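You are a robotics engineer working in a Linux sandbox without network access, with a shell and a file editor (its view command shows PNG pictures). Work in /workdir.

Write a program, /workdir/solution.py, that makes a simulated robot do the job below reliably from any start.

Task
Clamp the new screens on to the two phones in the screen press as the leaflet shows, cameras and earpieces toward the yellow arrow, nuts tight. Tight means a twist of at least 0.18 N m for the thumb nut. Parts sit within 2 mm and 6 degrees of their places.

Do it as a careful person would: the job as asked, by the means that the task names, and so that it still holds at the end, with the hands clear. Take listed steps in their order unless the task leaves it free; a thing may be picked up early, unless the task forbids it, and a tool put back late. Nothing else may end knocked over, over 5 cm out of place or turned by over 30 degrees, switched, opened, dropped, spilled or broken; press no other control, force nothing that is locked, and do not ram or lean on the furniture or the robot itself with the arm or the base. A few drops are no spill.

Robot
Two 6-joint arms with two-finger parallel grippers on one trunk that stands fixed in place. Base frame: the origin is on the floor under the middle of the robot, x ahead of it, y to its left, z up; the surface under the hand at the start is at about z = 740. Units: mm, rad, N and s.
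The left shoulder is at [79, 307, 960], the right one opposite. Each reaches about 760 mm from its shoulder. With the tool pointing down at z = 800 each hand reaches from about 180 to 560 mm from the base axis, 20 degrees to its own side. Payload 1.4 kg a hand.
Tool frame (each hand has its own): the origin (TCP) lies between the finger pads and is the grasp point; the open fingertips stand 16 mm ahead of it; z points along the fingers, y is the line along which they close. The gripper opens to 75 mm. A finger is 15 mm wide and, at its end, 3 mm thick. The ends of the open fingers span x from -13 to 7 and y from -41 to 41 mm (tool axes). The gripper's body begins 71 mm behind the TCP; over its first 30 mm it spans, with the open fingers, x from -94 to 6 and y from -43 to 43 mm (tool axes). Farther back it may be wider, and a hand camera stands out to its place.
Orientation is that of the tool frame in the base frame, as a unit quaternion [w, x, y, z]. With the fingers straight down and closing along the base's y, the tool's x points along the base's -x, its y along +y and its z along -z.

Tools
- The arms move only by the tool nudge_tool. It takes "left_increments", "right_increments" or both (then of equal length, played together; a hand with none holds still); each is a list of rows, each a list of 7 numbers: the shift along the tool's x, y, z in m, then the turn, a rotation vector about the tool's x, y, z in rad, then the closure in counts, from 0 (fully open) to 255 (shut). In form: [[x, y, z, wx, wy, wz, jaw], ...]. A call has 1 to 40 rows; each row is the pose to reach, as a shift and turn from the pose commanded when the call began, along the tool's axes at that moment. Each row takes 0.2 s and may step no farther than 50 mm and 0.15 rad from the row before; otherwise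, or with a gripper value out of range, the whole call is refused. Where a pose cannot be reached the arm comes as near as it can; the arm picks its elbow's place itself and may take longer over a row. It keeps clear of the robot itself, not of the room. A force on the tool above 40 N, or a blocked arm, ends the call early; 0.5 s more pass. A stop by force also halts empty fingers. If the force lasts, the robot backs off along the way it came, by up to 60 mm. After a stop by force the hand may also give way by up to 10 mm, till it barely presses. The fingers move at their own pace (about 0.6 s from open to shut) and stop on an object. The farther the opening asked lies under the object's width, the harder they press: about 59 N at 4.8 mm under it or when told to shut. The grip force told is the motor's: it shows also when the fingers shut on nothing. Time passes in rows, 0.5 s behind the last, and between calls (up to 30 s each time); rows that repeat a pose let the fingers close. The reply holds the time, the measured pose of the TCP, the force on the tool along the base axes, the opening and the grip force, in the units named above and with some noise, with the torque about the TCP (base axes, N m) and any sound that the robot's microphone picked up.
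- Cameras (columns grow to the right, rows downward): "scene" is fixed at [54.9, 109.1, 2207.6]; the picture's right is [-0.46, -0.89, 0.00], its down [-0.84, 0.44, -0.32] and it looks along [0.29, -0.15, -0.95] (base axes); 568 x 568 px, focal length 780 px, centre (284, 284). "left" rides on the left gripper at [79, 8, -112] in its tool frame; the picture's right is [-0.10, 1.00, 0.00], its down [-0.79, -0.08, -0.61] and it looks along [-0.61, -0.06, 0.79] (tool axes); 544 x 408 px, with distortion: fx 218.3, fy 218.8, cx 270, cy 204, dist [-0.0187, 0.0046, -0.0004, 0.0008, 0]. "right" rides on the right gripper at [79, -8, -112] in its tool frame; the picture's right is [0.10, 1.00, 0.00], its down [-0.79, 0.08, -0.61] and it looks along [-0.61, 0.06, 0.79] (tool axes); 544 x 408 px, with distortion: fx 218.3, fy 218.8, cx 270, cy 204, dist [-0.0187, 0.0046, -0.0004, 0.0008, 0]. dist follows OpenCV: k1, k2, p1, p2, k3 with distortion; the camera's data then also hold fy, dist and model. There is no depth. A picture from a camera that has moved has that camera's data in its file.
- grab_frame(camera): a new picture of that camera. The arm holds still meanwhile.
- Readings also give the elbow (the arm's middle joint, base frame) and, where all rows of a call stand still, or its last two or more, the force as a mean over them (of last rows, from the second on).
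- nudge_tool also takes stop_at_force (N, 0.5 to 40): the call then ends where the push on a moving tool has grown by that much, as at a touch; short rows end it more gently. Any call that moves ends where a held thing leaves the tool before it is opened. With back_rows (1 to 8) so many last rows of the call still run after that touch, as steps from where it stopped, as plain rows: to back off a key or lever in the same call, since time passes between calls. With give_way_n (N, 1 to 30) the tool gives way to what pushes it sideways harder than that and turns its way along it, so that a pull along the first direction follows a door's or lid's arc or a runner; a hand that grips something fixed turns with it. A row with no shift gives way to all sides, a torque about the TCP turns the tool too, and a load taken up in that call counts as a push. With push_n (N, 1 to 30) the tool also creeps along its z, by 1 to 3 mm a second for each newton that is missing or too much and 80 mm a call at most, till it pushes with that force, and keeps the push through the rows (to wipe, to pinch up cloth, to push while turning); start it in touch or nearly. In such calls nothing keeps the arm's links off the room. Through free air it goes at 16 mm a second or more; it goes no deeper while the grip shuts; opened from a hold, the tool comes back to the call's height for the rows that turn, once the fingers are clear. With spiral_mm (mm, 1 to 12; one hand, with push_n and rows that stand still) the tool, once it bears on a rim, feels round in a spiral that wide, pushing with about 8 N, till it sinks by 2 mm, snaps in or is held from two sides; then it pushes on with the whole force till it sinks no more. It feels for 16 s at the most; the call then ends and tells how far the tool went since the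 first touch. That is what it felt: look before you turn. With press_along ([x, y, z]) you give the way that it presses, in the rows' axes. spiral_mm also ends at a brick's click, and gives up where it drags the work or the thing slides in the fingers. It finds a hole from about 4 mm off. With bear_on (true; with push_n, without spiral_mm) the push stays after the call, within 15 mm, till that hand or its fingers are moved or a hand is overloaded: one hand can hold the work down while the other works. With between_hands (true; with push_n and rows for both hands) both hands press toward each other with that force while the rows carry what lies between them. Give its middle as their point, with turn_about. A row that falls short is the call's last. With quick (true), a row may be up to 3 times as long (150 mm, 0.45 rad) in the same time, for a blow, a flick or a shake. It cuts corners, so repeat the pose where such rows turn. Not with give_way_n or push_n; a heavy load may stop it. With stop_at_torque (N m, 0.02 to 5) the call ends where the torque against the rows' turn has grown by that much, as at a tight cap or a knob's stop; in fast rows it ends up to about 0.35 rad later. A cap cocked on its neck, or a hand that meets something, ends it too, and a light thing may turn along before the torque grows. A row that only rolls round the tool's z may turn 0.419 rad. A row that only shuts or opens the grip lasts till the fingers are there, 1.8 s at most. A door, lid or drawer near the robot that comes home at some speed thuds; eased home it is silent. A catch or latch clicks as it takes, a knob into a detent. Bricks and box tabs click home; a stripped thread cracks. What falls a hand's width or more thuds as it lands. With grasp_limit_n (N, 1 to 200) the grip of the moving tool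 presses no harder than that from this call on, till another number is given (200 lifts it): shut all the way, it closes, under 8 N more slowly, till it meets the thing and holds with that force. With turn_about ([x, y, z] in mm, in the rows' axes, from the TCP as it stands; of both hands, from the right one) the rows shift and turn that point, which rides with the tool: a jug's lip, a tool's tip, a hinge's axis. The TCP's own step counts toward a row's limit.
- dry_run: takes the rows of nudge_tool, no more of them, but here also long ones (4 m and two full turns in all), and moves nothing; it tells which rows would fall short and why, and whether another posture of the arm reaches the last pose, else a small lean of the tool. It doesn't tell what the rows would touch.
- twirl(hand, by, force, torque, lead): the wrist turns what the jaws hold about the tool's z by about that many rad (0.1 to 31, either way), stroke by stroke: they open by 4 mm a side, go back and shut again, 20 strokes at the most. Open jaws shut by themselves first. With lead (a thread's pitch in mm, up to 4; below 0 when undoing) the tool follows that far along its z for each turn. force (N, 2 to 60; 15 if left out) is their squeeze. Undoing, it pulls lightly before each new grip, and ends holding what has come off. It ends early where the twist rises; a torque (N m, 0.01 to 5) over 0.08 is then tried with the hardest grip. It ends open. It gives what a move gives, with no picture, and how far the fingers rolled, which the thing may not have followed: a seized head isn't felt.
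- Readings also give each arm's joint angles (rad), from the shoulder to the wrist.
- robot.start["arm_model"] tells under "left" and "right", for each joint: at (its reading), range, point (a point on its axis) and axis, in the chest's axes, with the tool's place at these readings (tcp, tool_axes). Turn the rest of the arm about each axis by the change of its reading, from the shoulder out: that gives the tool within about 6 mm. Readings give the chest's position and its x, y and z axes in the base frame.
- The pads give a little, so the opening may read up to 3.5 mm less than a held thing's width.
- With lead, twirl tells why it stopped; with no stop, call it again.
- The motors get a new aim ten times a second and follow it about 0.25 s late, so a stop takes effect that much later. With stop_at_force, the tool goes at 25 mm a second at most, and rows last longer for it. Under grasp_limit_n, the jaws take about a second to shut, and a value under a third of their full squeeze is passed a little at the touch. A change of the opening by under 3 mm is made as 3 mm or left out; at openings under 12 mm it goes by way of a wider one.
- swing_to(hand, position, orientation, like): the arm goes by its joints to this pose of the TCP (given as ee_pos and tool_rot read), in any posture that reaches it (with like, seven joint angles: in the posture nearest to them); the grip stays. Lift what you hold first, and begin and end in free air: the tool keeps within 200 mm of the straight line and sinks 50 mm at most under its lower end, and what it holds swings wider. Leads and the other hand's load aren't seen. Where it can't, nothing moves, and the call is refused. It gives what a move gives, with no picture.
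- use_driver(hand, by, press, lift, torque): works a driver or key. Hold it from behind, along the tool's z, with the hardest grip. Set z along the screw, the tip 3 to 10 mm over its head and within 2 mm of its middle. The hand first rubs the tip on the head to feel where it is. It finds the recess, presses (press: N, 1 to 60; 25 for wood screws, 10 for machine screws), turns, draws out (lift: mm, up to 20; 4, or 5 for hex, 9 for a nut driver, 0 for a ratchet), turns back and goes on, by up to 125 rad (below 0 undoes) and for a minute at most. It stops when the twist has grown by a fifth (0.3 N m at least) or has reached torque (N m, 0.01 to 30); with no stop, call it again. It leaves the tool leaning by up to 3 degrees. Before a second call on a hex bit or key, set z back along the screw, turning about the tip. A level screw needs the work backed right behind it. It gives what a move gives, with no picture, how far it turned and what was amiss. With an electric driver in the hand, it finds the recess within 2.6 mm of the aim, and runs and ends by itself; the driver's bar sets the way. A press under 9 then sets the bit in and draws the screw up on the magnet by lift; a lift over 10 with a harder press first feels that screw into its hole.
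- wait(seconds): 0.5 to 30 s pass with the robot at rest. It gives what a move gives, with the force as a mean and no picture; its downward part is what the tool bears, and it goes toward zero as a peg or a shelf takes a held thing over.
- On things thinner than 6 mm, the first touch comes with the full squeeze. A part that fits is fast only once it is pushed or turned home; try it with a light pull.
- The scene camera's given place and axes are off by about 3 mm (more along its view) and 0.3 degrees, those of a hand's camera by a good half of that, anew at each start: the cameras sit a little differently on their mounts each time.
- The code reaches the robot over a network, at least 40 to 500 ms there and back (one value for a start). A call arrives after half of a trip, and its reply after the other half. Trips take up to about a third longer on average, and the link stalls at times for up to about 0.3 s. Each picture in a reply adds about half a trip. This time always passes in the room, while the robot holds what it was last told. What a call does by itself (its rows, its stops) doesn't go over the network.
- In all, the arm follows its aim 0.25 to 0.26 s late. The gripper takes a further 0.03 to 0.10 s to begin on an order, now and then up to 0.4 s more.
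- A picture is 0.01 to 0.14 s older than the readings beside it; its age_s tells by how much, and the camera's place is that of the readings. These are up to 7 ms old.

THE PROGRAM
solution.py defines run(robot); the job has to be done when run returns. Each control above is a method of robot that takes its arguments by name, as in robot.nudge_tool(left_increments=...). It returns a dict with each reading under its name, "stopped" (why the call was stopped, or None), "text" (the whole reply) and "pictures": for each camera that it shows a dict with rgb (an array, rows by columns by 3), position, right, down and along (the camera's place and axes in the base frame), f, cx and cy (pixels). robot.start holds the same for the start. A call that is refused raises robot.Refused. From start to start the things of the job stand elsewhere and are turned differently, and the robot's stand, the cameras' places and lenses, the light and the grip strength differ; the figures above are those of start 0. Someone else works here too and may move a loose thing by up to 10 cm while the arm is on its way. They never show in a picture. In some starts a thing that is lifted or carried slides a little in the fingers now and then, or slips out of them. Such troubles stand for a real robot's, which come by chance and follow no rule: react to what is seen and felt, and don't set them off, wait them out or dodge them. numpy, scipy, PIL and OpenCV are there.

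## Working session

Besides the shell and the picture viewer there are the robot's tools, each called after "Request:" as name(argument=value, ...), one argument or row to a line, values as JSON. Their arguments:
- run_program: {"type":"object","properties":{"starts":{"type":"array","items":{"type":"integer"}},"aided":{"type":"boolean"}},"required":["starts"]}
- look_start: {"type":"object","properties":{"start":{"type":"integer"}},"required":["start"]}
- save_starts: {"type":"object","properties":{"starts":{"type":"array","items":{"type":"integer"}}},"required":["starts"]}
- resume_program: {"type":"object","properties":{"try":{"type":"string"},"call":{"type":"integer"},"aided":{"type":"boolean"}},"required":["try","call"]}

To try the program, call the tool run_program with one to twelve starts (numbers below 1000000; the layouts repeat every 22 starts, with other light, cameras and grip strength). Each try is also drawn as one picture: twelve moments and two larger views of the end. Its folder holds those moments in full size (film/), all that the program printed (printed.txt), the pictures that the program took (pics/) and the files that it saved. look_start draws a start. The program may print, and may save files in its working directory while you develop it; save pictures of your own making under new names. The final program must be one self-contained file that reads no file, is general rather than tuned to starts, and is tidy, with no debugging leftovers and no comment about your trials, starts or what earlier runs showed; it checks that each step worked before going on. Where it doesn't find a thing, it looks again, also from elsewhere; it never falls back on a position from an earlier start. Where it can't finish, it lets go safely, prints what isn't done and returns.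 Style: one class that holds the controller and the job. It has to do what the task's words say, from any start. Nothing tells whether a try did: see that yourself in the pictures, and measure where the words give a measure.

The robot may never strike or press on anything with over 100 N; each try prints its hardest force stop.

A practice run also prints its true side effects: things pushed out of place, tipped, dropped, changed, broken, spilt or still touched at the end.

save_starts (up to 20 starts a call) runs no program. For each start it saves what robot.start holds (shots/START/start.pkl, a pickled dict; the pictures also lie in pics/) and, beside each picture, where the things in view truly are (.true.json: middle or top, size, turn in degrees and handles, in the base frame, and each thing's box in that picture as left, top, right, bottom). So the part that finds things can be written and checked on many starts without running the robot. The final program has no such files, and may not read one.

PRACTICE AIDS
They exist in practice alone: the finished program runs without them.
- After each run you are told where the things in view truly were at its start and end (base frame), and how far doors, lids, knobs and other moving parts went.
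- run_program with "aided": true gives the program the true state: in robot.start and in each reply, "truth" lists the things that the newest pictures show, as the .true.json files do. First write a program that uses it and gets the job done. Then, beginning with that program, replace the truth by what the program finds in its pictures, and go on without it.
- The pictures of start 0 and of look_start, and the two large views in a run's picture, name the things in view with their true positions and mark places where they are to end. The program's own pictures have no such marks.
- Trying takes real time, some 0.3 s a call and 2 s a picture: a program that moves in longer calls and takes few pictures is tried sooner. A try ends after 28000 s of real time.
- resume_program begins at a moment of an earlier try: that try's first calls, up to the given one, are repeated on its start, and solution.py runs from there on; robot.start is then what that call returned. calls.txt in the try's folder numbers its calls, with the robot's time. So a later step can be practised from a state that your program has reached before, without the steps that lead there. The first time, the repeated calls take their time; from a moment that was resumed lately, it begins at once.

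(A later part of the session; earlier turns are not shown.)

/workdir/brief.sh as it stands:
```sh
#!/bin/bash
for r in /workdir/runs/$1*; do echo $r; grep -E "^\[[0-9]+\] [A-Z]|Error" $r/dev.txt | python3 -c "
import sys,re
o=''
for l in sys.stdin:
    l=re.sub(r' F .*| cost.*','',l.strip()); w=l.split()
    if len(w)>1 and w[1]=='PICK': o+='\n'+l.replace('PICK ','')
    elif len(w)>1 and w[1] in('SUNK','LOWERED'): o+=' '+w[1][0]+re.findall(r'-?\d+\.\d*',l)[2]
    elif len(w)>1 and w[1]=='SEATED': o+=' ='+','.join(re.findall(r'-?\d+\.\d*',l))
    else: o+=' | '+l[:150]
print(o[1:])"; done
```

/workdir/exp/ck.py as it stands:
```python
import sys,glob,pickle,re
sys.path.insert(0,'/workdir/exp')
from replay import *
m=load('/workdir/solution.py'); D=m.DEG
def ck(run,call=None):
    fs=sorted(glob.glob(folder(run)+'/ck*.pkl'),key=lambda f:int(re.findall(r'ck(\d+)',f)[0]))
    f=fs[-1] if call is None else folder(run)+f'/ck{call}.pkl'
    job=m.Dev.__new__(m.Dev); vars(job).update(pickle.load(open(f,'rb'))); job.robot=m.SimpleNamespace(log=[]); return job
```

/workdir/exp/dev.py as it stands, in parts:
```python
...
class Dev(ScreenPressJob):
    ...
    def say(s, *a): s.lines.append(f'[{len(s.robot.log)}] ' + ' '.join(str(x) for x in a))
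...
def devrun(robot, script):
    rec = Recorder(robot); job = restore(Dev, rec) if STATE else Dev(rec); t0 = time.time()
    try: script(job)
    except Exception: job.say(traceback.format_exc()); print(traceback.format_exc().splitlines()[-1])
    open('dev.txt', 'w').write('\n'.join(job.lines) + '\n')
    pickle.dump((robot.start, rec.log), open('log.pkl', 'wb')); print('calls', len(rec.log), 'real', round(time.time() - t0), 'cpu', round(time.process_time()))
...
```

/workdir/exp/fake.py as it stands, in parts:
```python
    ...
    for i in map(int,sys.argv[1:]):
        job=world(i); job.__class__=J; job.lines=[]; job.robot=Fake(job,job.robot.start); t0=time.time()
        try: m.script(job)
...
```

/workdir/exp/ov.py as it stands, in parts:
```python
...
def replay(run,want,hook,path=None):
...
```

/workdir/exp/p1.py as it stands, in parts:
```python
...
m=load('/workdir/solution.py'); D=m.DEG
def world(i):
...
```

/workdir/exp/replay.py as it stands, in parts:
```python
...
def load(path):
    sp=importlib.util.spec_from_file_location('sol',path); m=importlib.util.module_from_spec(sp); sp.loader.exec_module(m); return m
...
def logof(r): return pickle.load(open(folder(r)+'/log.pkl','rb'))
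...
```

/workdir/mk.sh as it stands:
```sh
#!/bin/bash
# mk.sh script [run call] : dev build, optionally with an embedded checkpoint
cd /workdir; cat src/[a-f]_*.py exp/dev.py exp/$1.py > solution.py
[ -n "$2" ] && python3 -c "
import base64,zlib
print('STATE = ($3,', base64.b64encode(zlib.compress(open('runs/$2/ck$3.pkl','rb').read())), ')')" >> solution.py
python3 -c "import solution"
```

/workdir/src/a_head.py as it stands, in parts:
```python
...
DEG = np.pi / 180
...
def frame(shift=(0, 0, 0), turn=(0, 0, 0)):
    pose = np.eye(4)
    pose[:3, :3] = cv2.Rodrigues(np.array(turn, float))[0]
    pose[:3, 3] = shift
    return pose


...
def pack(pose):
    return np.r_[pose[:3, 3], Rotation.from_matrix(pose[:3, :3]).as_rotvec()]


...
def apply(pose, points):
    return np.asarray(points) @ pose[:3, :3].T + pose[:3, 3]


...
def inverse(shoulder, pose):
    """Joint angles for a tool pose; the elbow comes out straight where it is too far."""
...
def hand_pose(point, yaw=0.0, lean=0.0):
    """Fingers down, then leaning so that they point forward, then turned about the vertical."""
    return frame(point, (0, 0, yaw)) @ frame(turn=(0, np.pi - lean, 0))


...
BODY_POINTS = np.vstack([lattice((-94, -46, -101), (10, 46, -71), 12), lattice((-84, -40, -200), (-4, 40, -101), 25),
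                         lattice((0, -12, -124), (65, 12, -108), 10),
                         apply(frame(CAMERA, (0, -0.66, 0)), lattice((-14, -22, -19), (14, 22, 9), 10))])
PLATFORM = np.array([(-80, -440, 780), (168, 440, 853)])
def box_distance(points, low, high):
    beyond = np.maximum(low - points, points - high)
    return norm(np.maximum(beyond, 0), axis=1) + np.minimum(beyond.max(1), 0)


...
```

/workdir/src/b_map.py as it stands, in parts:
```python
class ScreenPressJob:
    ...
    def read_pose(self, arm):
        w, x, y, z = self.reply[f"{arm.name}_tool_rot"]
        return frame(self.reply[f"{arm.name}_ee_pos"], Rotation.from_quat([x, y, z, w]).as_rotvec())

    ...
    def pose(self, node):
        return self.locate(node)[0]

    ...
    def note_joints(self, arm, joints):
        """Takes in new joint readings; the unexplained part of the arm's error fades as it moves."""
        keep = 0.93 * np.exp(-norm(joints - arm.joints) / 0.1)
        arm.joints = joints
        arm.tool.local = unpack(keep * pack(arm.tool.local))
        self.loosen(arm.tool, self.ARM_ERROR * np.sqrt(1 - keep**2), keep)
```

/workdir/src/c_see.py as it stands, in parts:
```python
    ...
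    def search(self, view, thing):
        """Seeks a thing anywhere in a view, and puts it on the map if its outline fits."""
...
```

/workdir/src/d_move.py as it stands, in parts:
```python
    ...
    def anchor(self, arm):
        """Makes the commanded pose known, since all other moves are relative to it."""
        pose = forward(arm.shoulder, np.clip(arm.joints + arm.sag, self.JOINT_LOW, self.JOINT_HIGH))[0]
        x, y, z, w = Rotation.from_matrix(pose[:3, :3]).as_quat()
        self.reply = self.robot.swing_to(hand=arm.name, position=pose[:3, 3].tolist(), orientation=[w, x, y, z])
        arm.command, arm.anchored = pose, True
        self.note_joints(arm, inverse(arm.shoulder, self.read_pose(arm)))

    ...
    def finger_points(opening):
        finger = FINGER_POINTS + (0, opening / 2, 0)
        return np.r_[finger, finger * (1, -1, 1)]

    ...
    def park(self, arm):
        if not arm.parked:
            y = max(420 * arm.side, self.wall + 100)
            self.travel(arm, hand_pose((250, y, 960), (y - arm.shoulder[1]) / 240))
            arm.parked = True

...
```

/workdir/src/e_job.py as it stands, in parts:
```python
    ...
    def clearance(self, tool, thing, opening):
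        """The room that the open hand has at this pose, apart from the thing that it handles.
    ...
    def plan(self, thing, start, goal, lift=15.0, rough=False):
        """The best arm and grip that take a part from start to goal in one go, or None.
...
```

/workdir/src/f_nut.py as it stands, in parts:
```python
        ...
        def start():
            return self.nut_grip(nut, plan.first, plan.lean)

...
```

```bash
cd /workdir; ps aux | grep fake | head; cat /tmp/f1 /tmp/f2 | cut -c1-250 | head -30; python3 -c "
import pickle
s=pickle.load(open('shots/0/start.pkl','rb')); print(s['arm_model']['right'])"
```

```text
agent     7532  0.0  0.0   4320  2660 ?        S    04:36   0:00 grep fake
Both screens are clamped on, and all four nuts are tight.
11 calls 629 rows 5412 48s  mo:r5/1 mo:l10/10 ph:l10/10 ph:r5/15 sc:l10/10 sc:r5/31 pa:r5/1 pa:r10/9 ba:r5/1 ba:r5/9 nu:r20/17 nu:r35/31 nu:l30/27 nu:l35/40 Tr25/125 Tr10/210
Both screens are clamped on, and all four nuts are tight.
12 calls 676 rows 5912 64s  mo:r10/11 mo:r5/41 ph:r10/17 ph:r5/133>(459,-11,0) ph:r10/10 sc:l30/26 sc:r-5/150>(310,146,11) sc:r-5/16 pa:r0/4 pa:r-10/14 ba:r5/1 DRAGr193[50.  0.] ba:r5/1 nu:r5/1 nu:r5/1 nu:r20/20 nu:l30/26 Tr5/210
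Both screens are clamped on, and all four nuts are tight.
13 calls 662 rows 5725 60s  mo:r5/1 mo:l15/13 ph:l15/13 ph:r5/74>(508,-288,0) ph:r5/5 sc:l15/13 sc:r10/124>(508,-288,0) sc:r5/5 pa:r0/4 pa:r-5/12 ba:r5/1 ba:r-10/23 nu:r5/1 nu:r0/15 nu:r30/36 nu:l35/46 Tr15/155 Tr10/210
Giving up: neither hand can get at the nut.
Not in place: nut
Nuts that are not tight: 4
14 calls 308 rows 2156 85s  mo:r5/5 mo:l35/32 ph:l35/31 ph:r5/78>(527,-290,0) ph:r10/10 sc:l35/32 sc:r5/88>(527,-290,0) sc:r10/10 pa:r5/1 pa:r15/11 ba:r5/1 ba:r10/9 nu:r35/31 nu:r35/49 nu:r42/124>(527,-290,0) nu:r5/1
Both screens are clamped on, and all four nuts are tight.
15 calls 749 rows 6066 98s  mo:r10/6 mo:l20/16 ph:r5/3 ph:l20/16 sc:r5/4 sc:l20/16 pa:r5/4 pa:r20/16 ba:r5/4 ba:r20/16 nu:r25/21 nu:l42/52>(521,110,0) nu:l35/31 nu:r48/79>(527,-216,0) nu:r25/21 nu:l50/79>(324,-199,0) nu:r5/1 Tr5/210 Tl45/100 Tl5/210 
Both screens are clamped on, and all four nuts are tight.
16 calls 679 rows 5701 48s  mo:l5/1 mo:r10/9 ph:l5/1 ph:r5/5 sc:l5/1 sc:r5/6 pa:r5/6 pa:l-5/9 ba:l5/1 ba:r5/30 nu:r5/1 nu:l20/20 nu:r35/39 nu:r30/30 Tl10/210 Tl25/100
Both screens are clamped on, and all four nuts are tight.
17 calls 775 rows 6019 73s  mo:r10/8 mo:l35/32 ph:l35/31 ph:r10/66>(541,-266,0) ph:r10/15 sc:l35/31 sc:r15/95>(541,-266,0) sc:r10/15 pa:r5/6 pa:r20/17 ba:r10/6 ba:r20/17 nu:r35/31 nu:r35/37 nu:l52/88>(355,-266,0) nu:r35/31 nu:l42/52>(355,76,0) nu:r5/
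Both screens are clamped on, and all four nuts are tight.
18 calls 668 rows 5849 135s  mo:r15/16 mo:r20/76>(507,-56,0) mo:r15/15 ph:r25/27 ph:r10/201>(507,-56,0) ph:r15/15 sc:l40/46 sc:r35/254>(449,67,11) sc:r25/27 pa:r5/1 pa:r-5/40 ba:r5/1 ba:r5/1 nu:r20/17 nu:r25/21 nu:r20/21 nu:r15/60>(333,-24,-0) nu:r5/
Both screens are clamped on, and all four nuts are tight.
19 calls 696 rows 5599 69s  mo:r5/1 mo:l20/19 ph:l20/19 ph:r5/42 sc:l20/19 sc:r10/88>(480,-240,0) sc:r0/4 pa:r0/4 pa:r10/9 ba:r5/1 ba:r10/7 nu:r30/26 nu:r30/26 nu:l35/42 nu:l48/69>(278,-216,0) nu:r25/23 Tr35/110 Tr20/135
Both screens are clamped on, and all four nuts are tight.
20 calls 688 rows 5702 47s  mo:l10/7 mo:r15/11 ph:l5/15 ph:r10/87>(538,-170,-0) ph:r15/11 sc:l10/8 sc:r5/14 pa:r5/1 pa:l5/9 ba:r5/1 ba:l10/9 nu:r35/35 nu:l30/26 nu:l35/40 nu:r35/42 Tl35/120 Tr30/120
Both screens are clamped on, and all four nuts are tight.
21 calls 766 rows 6091 89s  mo:r5/2 mo:l35/31 ph:l35/31 ph:r5/65>(503,-277,0) ph:r10/10 sc:l35/31 sc:r20/85>(503,-277,0) sc:r5/3 pa:r5/3 pa:r20/18 ba:r5/3 ba:r15/15 nu:r35/36 nu:r42/42>(503,-277,0) nu:r25/21 nu:l54/110>(350,-95,0) nu:r30/31 nu:l48/68
{'at': [0.1768, 0.09372, 0.0, 1.58389, 1.45299, 1.55771, 0.17506], 'range': [[-2.58309, 3.01942], [-1.53589, 2.05949], [0.0, 0.0], [0.03491, 3.05433], [-1.53589, 1.53589], [0.03491, 3.10669], [-2.05949, 2.05949]], 'point': [[60.0, -300.0, -40.9], [79.7, -296.5, 0.0], [79.7, -296.5, 0.0], [104.0, -292.1, 262.8], [350.1, -248.1, 296.4], [389.8, -241.1, 222.8], [351.2, -247.5, 187.1]], 'axis': [[0.0, 0.0, 1.0], [-0.1759, 0.9844, 0.0], [0.0, 0.0, 0.0], [-0.1759, 0.9844, 0.0], [-0.1759, 0.9844, 0.0], [-0.9843, -0.1759, -0.0111], [0.0086, 0.0149, -0.9999]], 'slides': [False, False, False, False, False, False, False], 'tcp': [308.3, -245.6, 55.7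], 'tool_axes': [[-1.0, -0.0018, -0.0086], [-0.0019, 0.9999, 0.0149], [0.0086, 0.0149, -0.9999]]}
```

```bash
cd /workdir; kill -INT 7197; sleep 2; ps aux | grep fake.py | head -2; cat /tmp/f1 | grep -v ^Both | sed -E 's/^([0-9]+ calls [0-9]+ rows [0-9]+ [0-9]+s).* ba:/\1 ba:/' | cut -c1-250 | head -60
```

```text
agent     7556  0.0  0.0   4320  2656 ?        S    04:36   0:00 grep fake.py
```

```bash
cd /workdir; kill 7197; sed -i 's/^        job=world(i); job.__class__=J/        import faulthandler; faulthandler.dump_traceback_later(240,exit=True)\n        job=world(i); job.__class__=J/' exp/fake.py; cat > fk.sh <<'E'
#!/bin/bash
cd /workdir; L=${@:-$(seq 0 21)}; echo $L | tr ' ' '\n' | OMP_NUM_THREADS=1 xargs -P2 -I{} sh -c 'python3 -u exp/fake.py {} > /tmp/fk_{} 2>&1'; for i in $L; do cat /tmp/fk_$i; done | grep -v "^Both\|^Not in\|^Nuts that" | uniq | sed -E 's/ calls [0-9]+ rows [0-9]+//; s/ T[lr][0-9]+\/[0-9]{3}//g; :a; s/ [a-z]{2}:[rl]-?[0-9]+\/[1234]?[0-9]( |$)/\1/g; ta; s/>\([-0-9,]+\)/>/g' | cut -c1-250 | head -60
E
time DX=-12 DZ=10 ./fk.sh 0 1 2 3 4 5 6 7 8 9 10
```

```text
Still running in the background as job /tmp/bash_jobs.1000/e506433cf1d0 (pid 7576).
```

```bash
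cat /tmp/bash_jobs.1000/e506433cf1d0/stdout | cut -c1-200
```

```text
0 76s  ph:r5/118> sc:r35/165> nu:l46/63> nu:l44/59>
1 199s  mo:r10/78> ph:r5/185> sc:r5/192> pa:r-10/66> DRAGr199[30.  0.] nu:r42/132> nu:r42/147>
2 54s  ph:r5/91> sc:r5/116> DRAGr206[30.  0.]
3 119s  ph:r0/156> sc:r35/172> nu:r42/141>
4 98s  ph:r-15/159> sc:r25/169> nu:r44/57> nu:r42/160>
5 198s  mo:r5/50 ph:l40/36> ph:r5/157> ph:r35/62> sc:l25/21> sc:l5/1> sc:l5/9> sc:l-5/9> sc:l15/11> sc:l-5/17> sc:l15/19> sc:l25/29> sc:l35/31> sc:l5/33> sc:l40/40> sc:r35/159> nu:r30/62> nu:r50/76> n
6 134s  ph:r-5/105> sc:r5/113> sc:l25/21> DRAGr203[30.  0.] nu:r5/197>
7 62s  ph:r-5/93> sc:r-5/96> ba:r-25/60>
8 86s  ph:r5/108> sc:r5/140> nu:r30/97> nu:r54/115>
9 77s  ph:r-5/101> sc:r5/80> nu:r42/48> nu:l46/65>
10 64s  ph:r35/135> sc:r35/190> nu:l50/77> nu:l46/65>
```

```bash
cat /tmp/fk_5 /tmp/fk_6
```

```text
Both screens are clamped on, and all four nuts are tight.
5 calls 904 rows 6860 198s  mo:r30/29 mo:r5/50 ph:l40/36>(552,-34,0) ph:r30/29 ph:r5/157>(478,-358,0) ph:r35/62>(552,-34,0) ph:r25/31 sc:l25/21>(423,151,11) sc:l5/1>(423,151,11) sc:l5/9>(423,151,11) sc:l-5/9>(423,151,11) sc:l15/11>(423,151,11) sc:l-5/17>(423,151,11) sc:l15/19>(423,151,11) sc:l25/29>(423,151,11) sc:l35/31>(423,151,11) sc:l5/33>(423,151,11) sc:l40/40>(552,-34,0) sc:r35/47 sc:r35/159>(552,-34,0) sc:r25/31 pa:r10/6 pa:r5/11 ba:r5/1 ba:r10/6 nu:r30/37 nu:r30/62>(378,1,-0) nu:r-5/15 nu:r50/76>(378,1,-0) nu:r5/1 nu:r42/181>(378,1,-0) nu:r5/1 Tr30/100 Tr10/210 Tr20/115 Tr10/210
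Both screens are clamped on, and all four nuts are tight.
6 calls 700 rows 6193 134s  mo:r5/1 mo:r25/21 ph:r30/33 ph:r-5/105>(419,-314,0) ph:r5/1 sc:r5/113>(419,-314,0) sc:r5/5 sc:l25/21>(417,127,11) sc:r35/33 pa:r5/1 pa:r-15/19 ba:r5/1 DRAGr203[30.  0.] ba:r5/1 nu:r0/8 nu:r15/11 nu:r25/24 nu:r5/197>(419,-314,0) nu:r0/4 Tr10/210 Tr10/210 Tr5/210
```

View /workdir/shots/14/pics/000_scene.png

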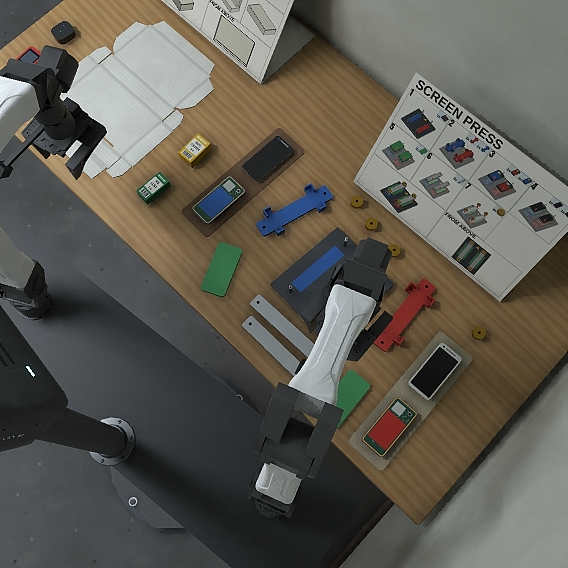

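```bash
cd /workdir/exp && cat > r9.py <<'E'
from p1 import *
for i in (0,4,5,8,9,10,14,15,17,19,21):
    job=world(i); z=14
    for pair in (job.moulds, job.phones, job.screens, job.pads, job.bars):
        for t,y in zip(pair,(46,-46)): t.parent=job.press; t.local=m.frame((0,y,z))
        z+=t.size[2]
    out=[]
    for t in sorted(job.nuts,key=lambda t:t.local[0,3]):
        if t.local[0,3]>640:
            for dx in (-30,-24,-18,-12,-6,0,6):
                for a in job.arms: a.foot.local[:3,3]=a.shoulder+(dx,0,8)
                p=job.plan(t,job.pose(t),job.pose(t),rough=True)
                if p: break
            if dx>-30: out.append(f'{t.local[:2,3]}: {dx} {p and (p.arm.name[0],round(p.lean/D))}')
        t.found=False
    print(i,*out,flush=True)
E
python3 r9.py
```

```text
0
4
5
8 [681. -38.]: -12 ('r', 54)
9
10
14 [ 650. -113.]: -24 ('r', 48) [674. -56.]: -6 ('r', 54)
15
17 [684.   7.]: -18 ('l', 54)
19
21 [665. -40.]: -12 ('l', 54)
```

```bash
cd /workdir && cat > exp/x7.py <<'E'
def script(job):
    import re
    rb = job.robot; arm = job.arms[0]; job.park(job.arms[1]); job.anchor(arm)
    def first(poses, label):
        rows = [[*(pack(inv(arm.command) @ p) / (1000, 1000, 1000, 1, 1, 1)).tolist(), 0] for p in poses]
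        t = rb.dry_run(**{arm.name + '_increments': rows})['text']; job.say(t)
        k = re.search(r'rows? (\d+)', t)
        if not k: print(label, 'none'); return
        p = poses[int(k.group(1)) - 1]; P = np.r_[job.finger_points(75), BODY_POINTS]; d = box_distance(apply(p, P), *PLATFORM)
        print(label, k.group(1), p[:3, 3], 'cam', apply(p, (79, -8, -112)), round(d.min(), 1), P[d.argmin()].round(), re.search(r'\(row \d+: ([^;]*)', t).group(1)[-18:], np.round(inverse(arm.shoulder, p), 2).tolist())
    first([hand_pose((140, -20, z), 0.5) for z in np.arange(890, 850, -1)], 'tip')
    for lean, yaw in ((25, 0.6), (40, 0.7), (55, 0.8), (65, 0.8), (80, 0.9)):
        h = hand_pose((0, 0, 0), yaw, lean * DEG); c = apply(h, (79, -8, -112))
        first([frame(np.array((140, -10, z)) - c) @ h for z in np.arange(890, 850, -1)], lean)
    for x, z, yaw in ((229, 776, 90), (229, 776, 0), (300, 776, 0), (400, 776, 0), (300, 900, 0)):
        first([hand_pose((x, y, z), -yaw * DEG) for y in np.arange(-100, 220, 8)], 'across')
    job.park(arm)
def run(robot): devrun(robot, script)
E
./mk.sh x7
```

```text
(no output)
```

Request:
run_program(
  starts=[16],
  aided=true,
)

```text
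start 16: the program ran to its end; ended at 13 s after 16 calls; force stops 0; side effects: none; picture: runs/030_start16/film.png
truly, at the start (base frame, mm): screen press middle [421.0, 45.0, 769.0], turned -85.0 degrees; blue phone mould middle [440.0, 220.0, 748.0], turned -82.0 degrees; screenless blue phone middle [307.0, 327.0, 752.0], turned -90.0 degrees; black phone screen middle [459.0, 327.0, 750.0], turned -90.0 degrees; pressure pad middle [266.0, 196.0, 741.0], turned -100.0 degrees; pressure bar middle [224.0, 14.0, 742.0], turned -4.0 degrees; red phone mould middle [520.0, -332.0, 748.0], turned -94.0 degrees; screenless red phone middle [323.0, -233.0, 752.0], turned -86.0 degrees; white phone screen middle [475.0, -222.0, 750.0], turned -86.0 degrees; pressure pad middle [298.0, -139.0, 741.0], turned -88.0 degrees; pressure bar middle [282.0, 34.0, 742.0], turned 4.0 degrees; thumb nut middle [566.0, 129.0, 745.0], turned -45.0 degrees; thumb nut middle [462.0, -139.0, 745.0], turned -165.0 degrees; thumb nut middle [601.0, -22.0, 745.0], turned -90.0 degrees; thumb nut middle [593.0, -78.0, 745.0], turned -159.0 degrees; beige parts mat middle [399.0, -228.0, 743.0], turned -86.0 degrees
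truly, at the end (base frame, mm): screen press middle [421.0, 45.0, 769.0], turned -85.0 degrees; blue phone mould middle [440.0, 220.0, 748.0], turned -82.0 degrees; screenless blue phone middle [307.0, 327.0, 752.0], turned -90.0 degrees; black phone screen middle [459.0, 327.0, 750.0], turned -90.0 degrees; pressure pad middle [266.0, 196.0, 741.0], turned -100.0 degrees; pressure bar middle [224.0, 14.0, 742.0], turned -4.0 degrees; red phone mould middle [520.0, -332.0, 748.0], turned -94.0 degrees; screenless red phone middle [323.0, -233.0, 752.0], turned -86.0 degrees; white phone screen middle [475.0, -222.0, 750.0], turned -86.0 degrees; pressure pad middle [298.0, -139.0, 741.0], turned -88.0 degrees; pressure bar middle [282.0, 34.0, 742.0], turned 4.0 degrees; thumb nut middle [566.0, 129.0, 745.0], turned -45.0 degrees; thumb nut middle [462.0, -139.0, 745.0], turned -165.0 degrees; thumb nut middle [601.0, -22.0, 745.0], turned -90.0 degrees; thumb nut middle [593.0, -78.0, 745.0], turned -159.0 degrees; yellow charger box middle [401.0, 494.0, 751.0], turned -83.0 degrees
tip 19 [140. -20. 872.] cam [ 74.5 -64.9 984. ] 3.0 [-7. 38. 16.] t the robot's body [1.2, 0.28, 0.38, 0.92, -0.0, 0.7]
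25 25 [233.6  63.8 797.9] cam [140. -10. 866.] -3.6 [ 85. -22. -96.] t the robot's body [1.17, 0.51, 0.38, 0.3, -0.23, 0.52]
40 23 [236.2  81.5 833. ] cam [140. -10. 868.] -0.6 [ 85. -22. -96.] t the robot's body [1.23, 0.37, 0.55, 0.03, -0.33, 0.42]
55 22 [229.8  93.9 869.5] cam [140. -10. 869.] 1.1 [ 102.  -22. -118.] t the robot's body [1.28, 0.24, 0.74, -0.31, -0.39, 0.29]
65 19 [228.2  92.3 896.3] cam [140. -10. 872.] 1.1 [ 102.  -22. -118.] t the robot's body [1.32, 0.17, 0.86, -0.54, -0.47, 0.24]
80 14 [210.8  92.1 935.4] cam [140. -10. 877.] 2.8 [ 102.  -22. -118.] t the robot's body [1.37, 0.11, 1.05, -0.96, -0.47, 0.09]
across 1 [ 229. -100.  776.] cam [221. -21. 888.] 0.5 [-52. -60. -50.] s at the shoulder) [0.75, 0.22, 0.94, 0.41, -0.0, 2.32]
across 38 [229. 196. 776.] cam [150. 188. 888.] 19.3 [ 85. -22. -96.]  from this posture [1.17, 1.46, -1.33, 1.44, -0.0, 1.17]
across 33 [300. 156. 776.] cam [221. 148. 888.] 49.5 [  90.  -22. -104.]  from this posture [1.01, 1.46, -1.33, 1.44, -0.0, 1.01]
across 23 [400.  76. 776.] cam [321.  68. 888.] 136.7 [ 102.  -22. -118.]  from this posture [0.77, 1.46, -1.33, 1.44, -0.0, 0.77]
across 28 [300. 116. 900.] cam [ 221.  108. 1012.] 128.8 [ 7. 38. 16.] s at the shoulder) [0.97, 1.2, -1.31, 1.68, -0.0, 0.97]
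calls 16 real 9 cpu 0
```

```bash
cd /workdir; for r in 026_start29 027_start28 027_start29; do grep -A14 DRAG runs/$r/dev.txt | grep -v cand| sed -n '1p;8p;13,14p' | cut -c1-150; done; python3 -c "
import pickle,numpy as np
st,log=pickle.load(open('runs/027_start34/log.pkl','rb'))
for i in (263,265,266,273,275,276,293,295): r=log[i-1][2]; print(i,r['right_ee_pos'],r['right_wrist_force'],r['right_moment'])
for i in range(234,250):
    r=log[i-1][2]
    if log[i-1][0]=='nudge_tool': print(i,r['right_ee_pos'],r['right_wrist_force'],r['right_gripper_width'])
"
```

```text
[264] DRAG bar [212.7 -48.1 729.8] [30.  0.]
[270]       drive r 13 want [ -64   67 -107   50   -7  -63] miss [ 6 -4 13  7 18 -9] sag [ 0 -4 -1 -3  4 -3]
[364] DRAG bar [ 186.4 -131.4  741.7] [70.  0.]
[370]       drive r 23 want [-121  153 -287  156  -31 -113] miss [  3   2  17  -2   4 -11] sag [ 0 -5 -2  0  0  0]
[479] DRAG bar [213.6 -50.4 731.5] [30.  0.]
[485]       drive r 13 want [ -63   64 -103   46   -7  -66] miss [  5   0   9  15  23 -15] sag [-2 -2 -1 -4  3 -4]
263 [186.9, -128.8, 773.5] [-2.1, -1.0, 3.6] [-0.07, -0.01, -0.02]
265 [194.1, -125.6, 786.7] [-14.3, 5.8, 6.4] [-0.42, -0.64, -0.28]
266 [190.8, -124.9, 789.8] [-6.4, -1.1, 2.8] [-0.08, -0.13, -0.12]
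273 [187.4, -127.4, 775.1] [0.2, 0.6, 2.3] [-0.1, 0.03, -0.03]
275 [193.2, -124.2, 787.2] [-16.3, 6.0, 5.7] [-0.43, -0.61, -0.26]
276 [188.9, -124.0, 788.3] [1.1, 1.9, -0.6] [-0.04, 0.12, -0.08]
293 [190.2, -127.5, 772.8] [-0.9, 0.4, 2.3] [-0.06, 0.0, -0.02]
295 [205.2, -128.9, 771.7] [-7.9, 2.5, 5.2] [-0.41, -0.67, -0.03]
234 [249.8, -146.5, 803.9] [0.5, -0.1, 1.6] 74.5
236 [248.7, -147.4, 758.4] [-0.8, 0.5, 1.9] 44.8
238 [248.9, -147.4, 758.4] [-0.8, 0.8, 2.3] 29.5
240 [376.0, -217.7, 832.7] [-3.7, -0.6, -1.2] 29.5
242 [379.5, -217.5, 825.3] [-1.0, -0.1, 0.6] 29.5
244 [378.7, -217.7, 823.7] [-1.4, 0.1, 0.2] 29.5
246 [377.8, -216.3, 826.0] [-0.1, 0.8, 0.7] 29.5
248 [378.5, -216.9, 825.6] [0.0, -0.2, 0.0] 29.5
```

```bash
cd /workdir/exp; python3 -c "
from ck import *
st,log=logof('027_start34')
j=m.Dev.__new__(m.Dev); a=m.SimpleNamespace(name='right')
for i in (263,265,266,293,295):
    j.reply=log[i-1][2]; p=j.read_pose(a); print(i,p[:3,2]*100,p[:3,0]*100,m.apply(p,(79,-8,-112)),m.apply(p,[(0,39,16),(0,-39,16)]).ravel(),j.reply['right_elbow'])
print(log[264][2]['text'][-500:])
"; python3 replay.py 027_start34 261 264 284 294 --raw; ls ../runs/027_start34/film
```

```text
263 [-35.9   9.4 -92.9] [-92.7   7.6  36.6] [ 153.  -141.2  906. ] [ 185.2  -88.6  761.   177.1 -166.   756.3] [184.0, -217.0, 1190.1]
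265 [-51.3   8.7 -85.4] [-84.4  13.3  52. ] [ 183.6 -132.7  923.4] [ 192.1  -85.7  773.2  179.7 -162.7  772.8] [211.2, -209.0, 1173.0]
266 [-52.7   8.9 -84.5] [-83.4  13.6  53.4] [ 182.6 -132.   926.7] [ 188.7  -85.   776.4  176.  -162.   776.2] [211.2, -209.0, 1173.0]
293 [-19.6   8.1 -97.7] [-97.1  12.2  20.5] [ 134.3 -134.8  898. ] [ 192.4  -87.6  759.3  181.8 -164.8  755. ] [154.1, -228.8, 1205.0]
295 [-23.3   6.1 -97.1] [-96.3  12.3  23.9] [ 154.1 -133.9  899. ] [ 206.7  -89.3  757.3  196.2 -166.6  755. ] [171.0, -224.1, 1197.9]
07.1, 1224.2]
right_ee_pos: [194.1, -125.6, 786.7]
right_tool_rot: [-0.269, 0.076, 0.96, 0.024]
right_wrist_force: [-14.3, 5.8, 6.4]
right_moment: [-0.42, -0.64, -0.28]
right_gripper_width: 74.6
right_grasp_force: 0.0
right_joint angles: [0.541, 0.632, 0.0, 2.093, 0.848, 1.225, 0.623]
right_elbow: [211.2, -209.0, 1173.0]
right joints allow a turn about the tool's z of: [1.396, -2.269]
chest position: [-0.3, 0.2, 959.9]
chest axes: [[1.0, 0.0, 0.0003], [0.0, 1.0, -0.0002], [-0.0003, 0.0002, 1.0]]
00_0s.png
01_25s.png
02_59s.png
03_91s.png
04_121s.png
05_158s.png
06_206s.png
07_260s.png
08_329s.png
09_444s.png
10_548s.png
11_673s.png
```

View /workdir/v/a.png

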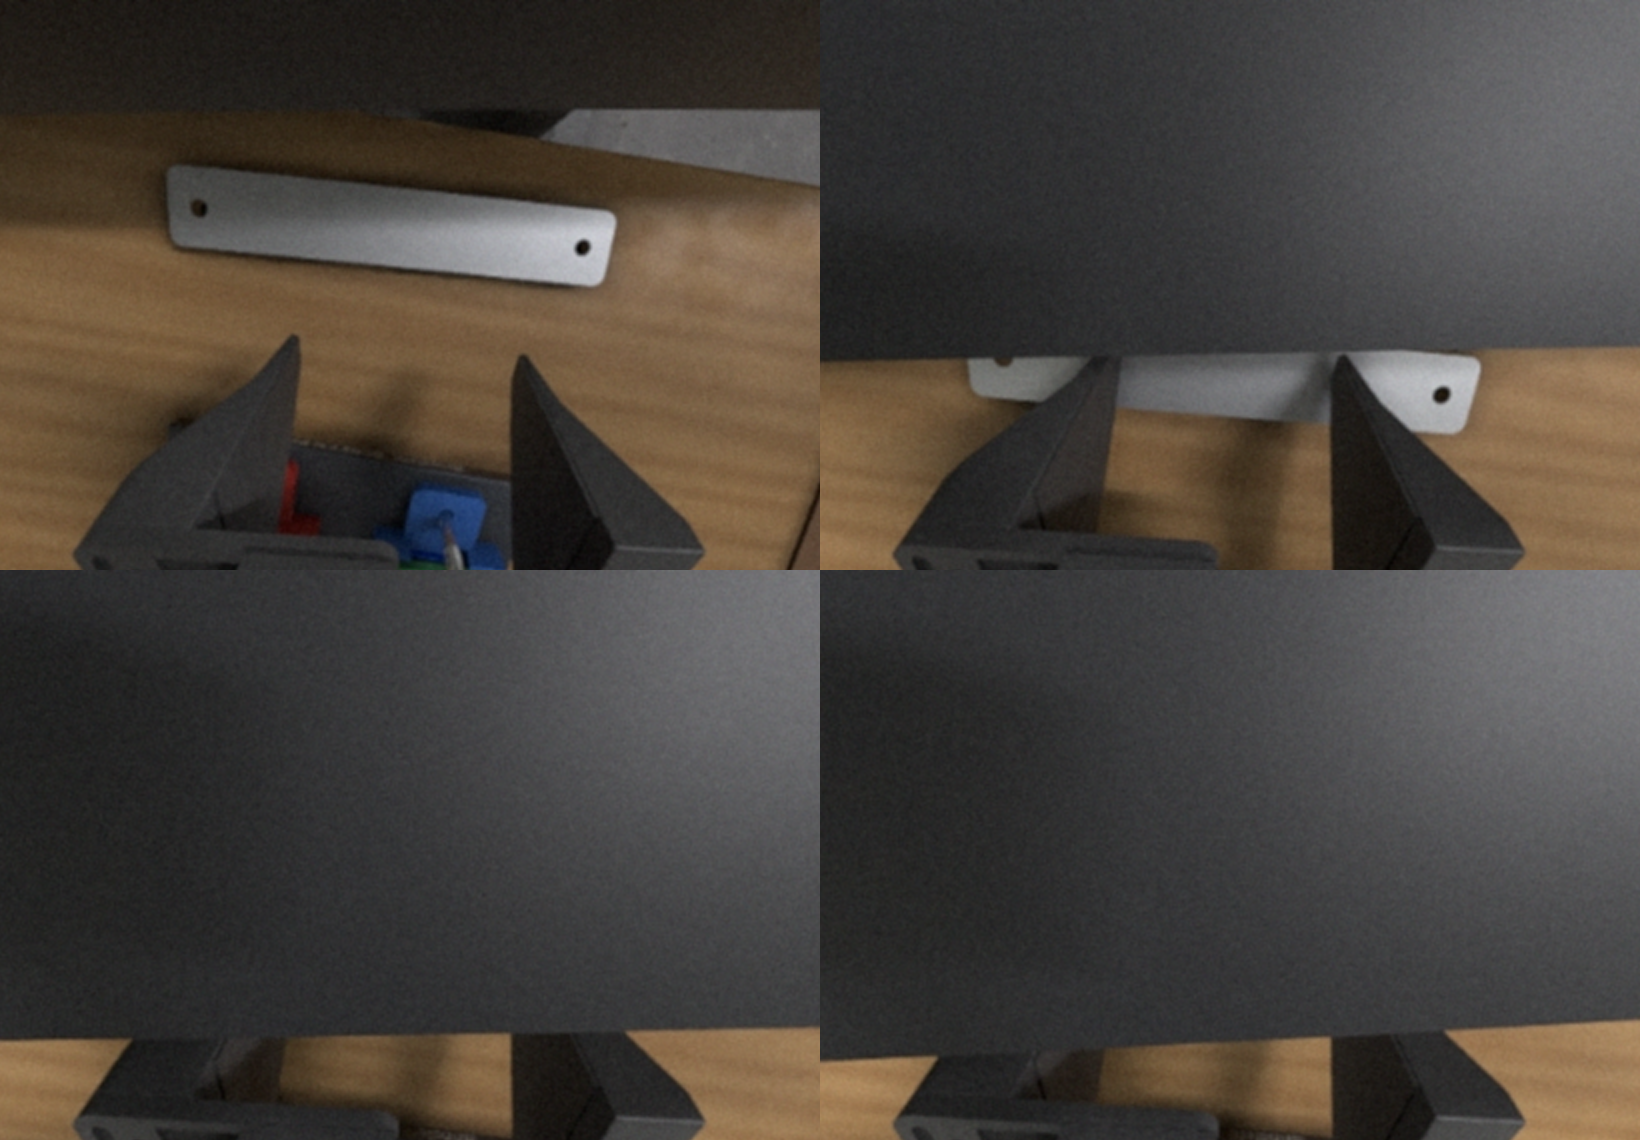

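```bash
cd /workdir/exp; cat > r10.py <<'E'
from ov import *
def hook(m,job,v,k):
    arm=v.arm; T=job.pose(arm.tool); t=min(job.bars,key=lambda t:job.pose(t)[0,3])
    print('post',[m.apply(job.pose(job.press),(-80,y,62.7)) for y in (46,-46)])
    for dx in range(0,51,5):
        P=m.frame((dx,0,-2))@T; print(dx,round(job.clearance(P,t,75),1),m.apply(np.linalg.inv(P)@job.pose(job.press),(-80,46,62.7)))
    L=logof('027_start34')[1]; job.reply=L[264][2]; job.note_joints(arm,m.inverse(arm.shoulder,job.read_pose(arm))); P=job.pose(arm.tool)
    print('stuck',round(job.clearance(P,t,75),1),m.apply(np.linalg.inv(P)@job.pose(job.press),(-80,46,62.7)))
replay('027_start34',{264},hook)
E
python3 r10.py
```

```text
(no output)
```

```bash
cd /workdir/exp; sed -i 's/^replay(\(.*\))$/import functools,sys; print=functools.partial(print,file=sys.stderr)\nreplay(\1)/' r10.py; python3 r10.py
```

```text
post [array([ 323.5, -116. ,  802.5]), array([ 301.8, -205.4,  802.7])]
0 1.3 [-109.5   35.2  -77.2]
5 1.5 [-104.8   34.6  -75.5]
10 -2.4 [-100.1   34.   -73.8]
15 -6.5 [-95.5  33.4 -72.1]
20 -6.1 [-90.8  32.8 -70.4]
25 -2.6 [-86.1  32.2 -68.7]
30 -2.6 [-81.5  31.6 -67. ]
35 -0.8 [-76.8  31.  -65.3]
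40 1.4 [-72.1  30.4 -63.6]
45 2.1 [-67.5  29.8 -61.9]
50 -0.3 [-62.8  29.2 -60.3]
stuck -3.8 [-95.5  35.7 -79.3]
```

```bash
cd /workdir; sed -n '/^\[175\] PICK/,/^\[182\] PICK/p' runs/027_start23/dev.txt | cut -c1-150; sed -n '/^\[250\]/,/^\[290\]/p' runs/027_start42/dev.txt | grep -v "drive" | cut -c1-150 | head -50; cd exp; python3 ov.py 027_start23:179 027_start42:251,253,266
```

```text
[175] PICK pad right lean -5 cost 12 [-0.9  0.  17.8] at [ 200.8 -358.1  743.6]
[176]       drive r 21 want [-638 -458  825 -220   21 -608] miss [-2  4 -1 -1  3 -4] sag [ 0 -3  2 -3  2 -1]
[177]       see pad:0.65/0 bar:1.00/0 redmou:0.98/0 blumou:0.98/0 pad:0.90/0 
[178]       drive r 14 want [   7  179   57 -237   -9    9] miss [-2  0 -2  3  2 -3] sag [ 0 -3  2 -3  2 -1]
[179]       see bar:0.60/0 
[179] TROUBLE the pad is not where it was
[180]       drive r 10 want [   0 -303 -130  433    0    0] miss [-1 -2  5 -6  5  1] sag [ 1 -3  3 -4  1  0]
[181]       drive r 9 want [ 142   17 -242  128    2 -203] miss [ 0  5  9 -8  6  0] sag [ 1 -3  3 -4  1  0]
[182]       see pre:0.99/2 redmou:0.86/1 bar:1.00/0M whiscr:1.00/0 bar:1.00/2M 
[182]   cand pad [ 200.8 -358.2   -0. ] 0.80 0.98 1
[182] PICK pad right lean -15 cost 19 [-2.7  0.  18.6] at [ 199.6 -358.9  744.7]
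[251]       see bar:0.57/0 pre:1.00/1 redmou:0.79/0 pad:0.95/0 blumou:0.96/0 pad:1.00/0 
[253]       see pad:0.95/0 pad:0.97/0 
[253] TROUBLE the bar is not where it was
[256]       see pre:1.00/1 redmou:0.88/0 pad:0.98/0 nut:0.92/0 nut:0.94/0 
[256]   cand bar [ 503.2 -364.3   -1.6] 0.72 0.71 1
[256] PICK bar right lean 15 cost 11 [-2.7  0.  19.3] at [ 502.5 -365.6  725. ]
[258]       see bar:0.60/0 pre:0.97/1 redmou:0.71/0 pad:0.89/0 blumou:0.96/0 pad:1.00/1 
[260]       see bar:0.55/1 pad:0.84/0 pad:0.96/0 nut:0.55/0 nut:0.67/0 nut:0.74/0 
[260]    servo tool [-3.5 -0.3 -5.5  0.3 -0.5 -0. ] 6.9
[262]       see bar:0.58/0 redmou:0.86/0 pad:0.88/0 pad:0.96/0 nut:0.69/0 nut:0.72/0 
[262]    servo tool [-2.1 -0.6 -5.9  0.3 -0.3  0.3] 7.3
[264]       see bar:0.56/0 redmou:0.86/0 pad:0.89/0 pad:0.97/0 nut:0.68/0 nut:0.89/0 
[264]    servo tool [-1.9 -0.5 -5.7  0.  -0.1  0.2] 7.1
[266]       see redmou:0.86/0 pad:0.89/0 pad:0.97/0 nut:0.72/0 nut:0.87/0 
[266] TROUBLE the bar is not where it was
[269]       see pre:1.00/1 redmou:0.87/0 pad:1.00/0 nut:0.92/0 nut:0.97/0 
[269]   cand bar [ 501.9 -365.3   -1.2] 0.74 0.72 0
[269] PICK bar right lean 15 cost 15 [-2.7  0.  19.3] at [ 503.1 -365.3  725.4]
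[271]       see bar:0.59/0 pre:1.00/1 redmou:0.96/0 pad:0.96/0 pad:1.00/0 nut:0.73/0 
[273]       see bar:0.55/1 pad:0.89/0 pad:0.90/0 nut:0.61/0 nut:0.62/0 nut:0.92/0 
[273]    servo tool [-2.6 -1.7 -5.5  0.3 -0.4  0. ] 6.9
[275]       see bar:0.57/1 redmou:0.87/0 pad:0.94/0 pad:0.93/0 nut:0.71/0 nut:0.88/0 
[275]    servo tool [-2.6 -1.7 -6.   0.2 -0.8  0.1] 7.5
[277]       see pad:0.88/0 pad:0.93/0 nut:0.68/0 nut:0.73/0 nut:0.77/0 
[277] TROUBLE the bar is not where it was
[280]       see redmou:1.00/1 pad:1.00/0 nut:0.97/0 nut:0.94/0 nut:0.96/0 
[280]   cand bar [ 503.3 -364.9   -1.5] 0.74 0.65 0
[280]   cand bar [ 508. -300.    0.] 0.90 0.66 3
[280]   cand bar [ 517. -360.    0.] 0.92 0.58 8
[280]   cand bar [ 544. -348.    0.] 0.84 0.67 6
[280]   cand bar [ 532. -291.    0.] 1.00 0.48 5
[280]   cand bar [667. -15.   0.] 1.00 0.41 1
[280]   cand bar [ 685. -108.    0.] 0.91 0.72 13
[280]   cand bar [ 508. -303.   11.] 0.89 0.61 8
[280]   cand bar [ 520. -357.   11.] 0.89 0.56 7
[280]   cand bar [ 673. -111.   11.] 0.93 0.39 2
[280]   cand bar [667. -78.  11.] 1.00 0.41 1
[280]   cand bar [ 493. -369.   11.] 0.71 0.69 7
[280]   cand bar [655. -18.  11.] 0.96 0.41 3
```

View /workdir/v/a.png

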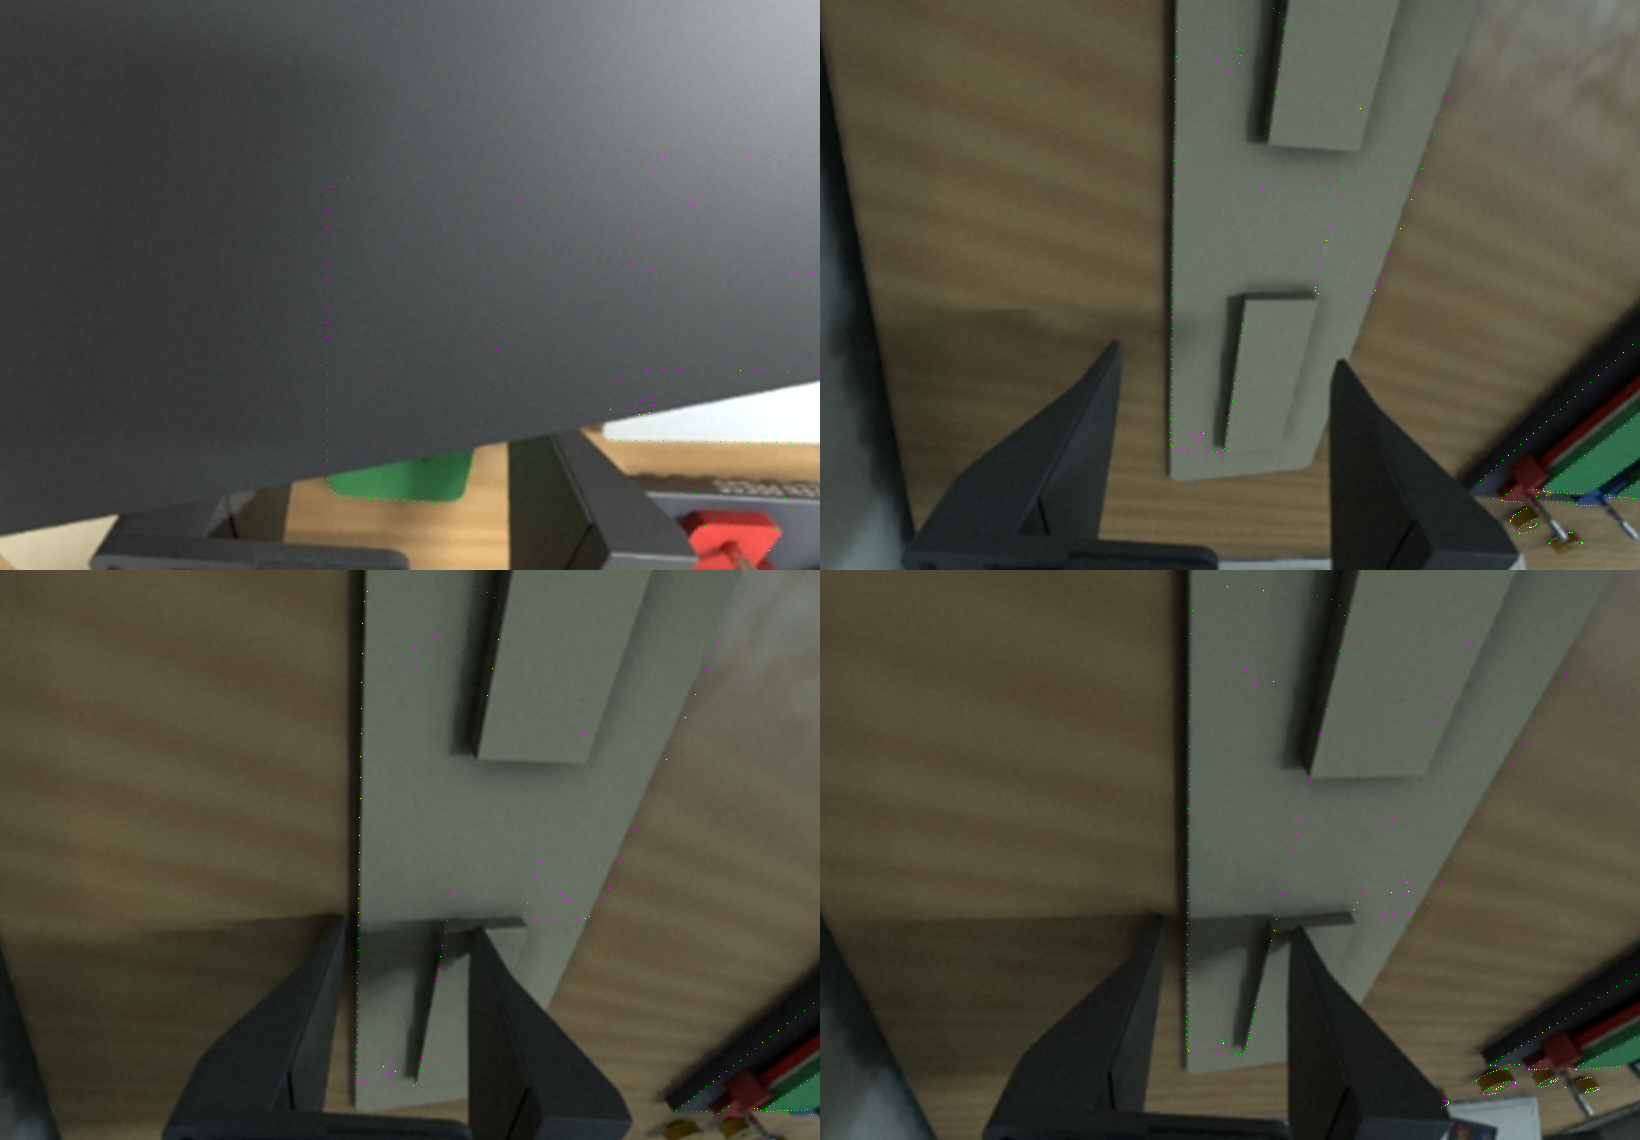

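```bash
cd /workdir; ./brief.sh 027_start42 | cut -c1-250 | tail -9; grep -n "cand bar" runs/027_start42/dev.txt | awk '$NF!="None"' | head -30 | cut -c1-100
```

```text
[120] white screen right lean 5 L5.4 =-0.4,-1.,0.3,-0.1,0.2,0.3
[157] black screen left lean 10 L3.4 =0.1,0.5,0.2,0.1,-0.4,-0.1
[178] pad right lean 5 L0.2 =-0.7,-0.5,0.2,0.1,0.6,0.1
[205] pad left lean 0 L2. =-0.6,0.2,-0.1,-0.2,-0.,0.
[236] bar right lean 5 | [239] TROUBLE the bar is not where it was
[242] bar right lean 5 | [246] TROUBLE the bar is not where it was
[249] bar right lean 5 | [253] TROUBLE the bar is not where it was
[256] bar right lean 15 | [266] TROUBLE the bar is not where it was
[269] bar right lean 15 | [277] TROUBLE the bar is not where it was
20:[7]   cand bar [ 502. -303.    0.] 0.72 0.64 0
21:[7]   cand bar [ 469. -315.    0.] 0.71 0.56 6
22:[7]   cand bar [ 442. -327.    0.] 0.67 0.50 0
23:[7]   cand bar [ 412. -339.    0.] 0.68 0.48 0
24:[7]   cand bar [ 526. -294.    0.] 0.81 0.56 7
25:[7]   cand bar [ 706. -234.    0.] 1.00 0.38 1
26:[7]   cand bar [ 502. -303.    0.] 0.72 0.64 0
27:[7]   cand bar [ 469. -315.    0.] 0.71 0.56 6
28:[7]   cand bar [ 442. -327.    0.] 0.67 0.50 0
29:[7]   cand bar [ 412. -339.    0.] 0.68 0.48 0
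30:[7]   cand bar [ 526. -294.    0.] 0.81 0.56 7
31:[7]   cand bar [ 706. -234.    0.] 1.00 0.38 1
38:[9]   cand bar [ 499. -309.    0.] 0.66 0.65 1
39:[9]   cand bar [ 475. -318.    0.] 0.53 0.81 13
40:[9]   cand bar [ 448. -330.    0.] 0.63 0.55 1
41:[9]   cand bar [ 520. -297.    0.] 0.78 0.73 11
42:[9]   cand bar [ 388. -354.    0.] 0.75 0.67 0
43:[9]   cand bar [ 424. -339.    0.] 0.67 0.45 1
44:[9]   cand bar [ 388. -354.    0.] 0.76 0.68 0
379:[242]   cand bar [ 498.6 -306.4    2. ] 0.77 0.60 11
380:[242]   cand bar [ 505. -300.    0.] 0.88 0.60 2
381:[242]   cand bar [ 523. -354.    0.] 1.00 0.60 3
382:[242]   cand bar [ 499. -366.    0.] 0.72 0.67 4
383:[242]   cand bar [ 529. -288.    0.] 1.00 0.65 12
384:[242]   cand bar [ 550. -342.    0.] 1.00 0.58 12
385:[242]   cand bar [670. -27.   0.] 0.83 0.36 1
386:[242]   cand bar [ 520. -351.   11.] 0.98 0.55 2
387:[242]   cand bar [ 505. -300.   11.] 0.88 0.61 7
388:[242]   cand bar [658. -30.  11.] 0.90 0.37 1
389:[242]   cand bar [ 496. -363.   11.] 0.72 0.57 1
```

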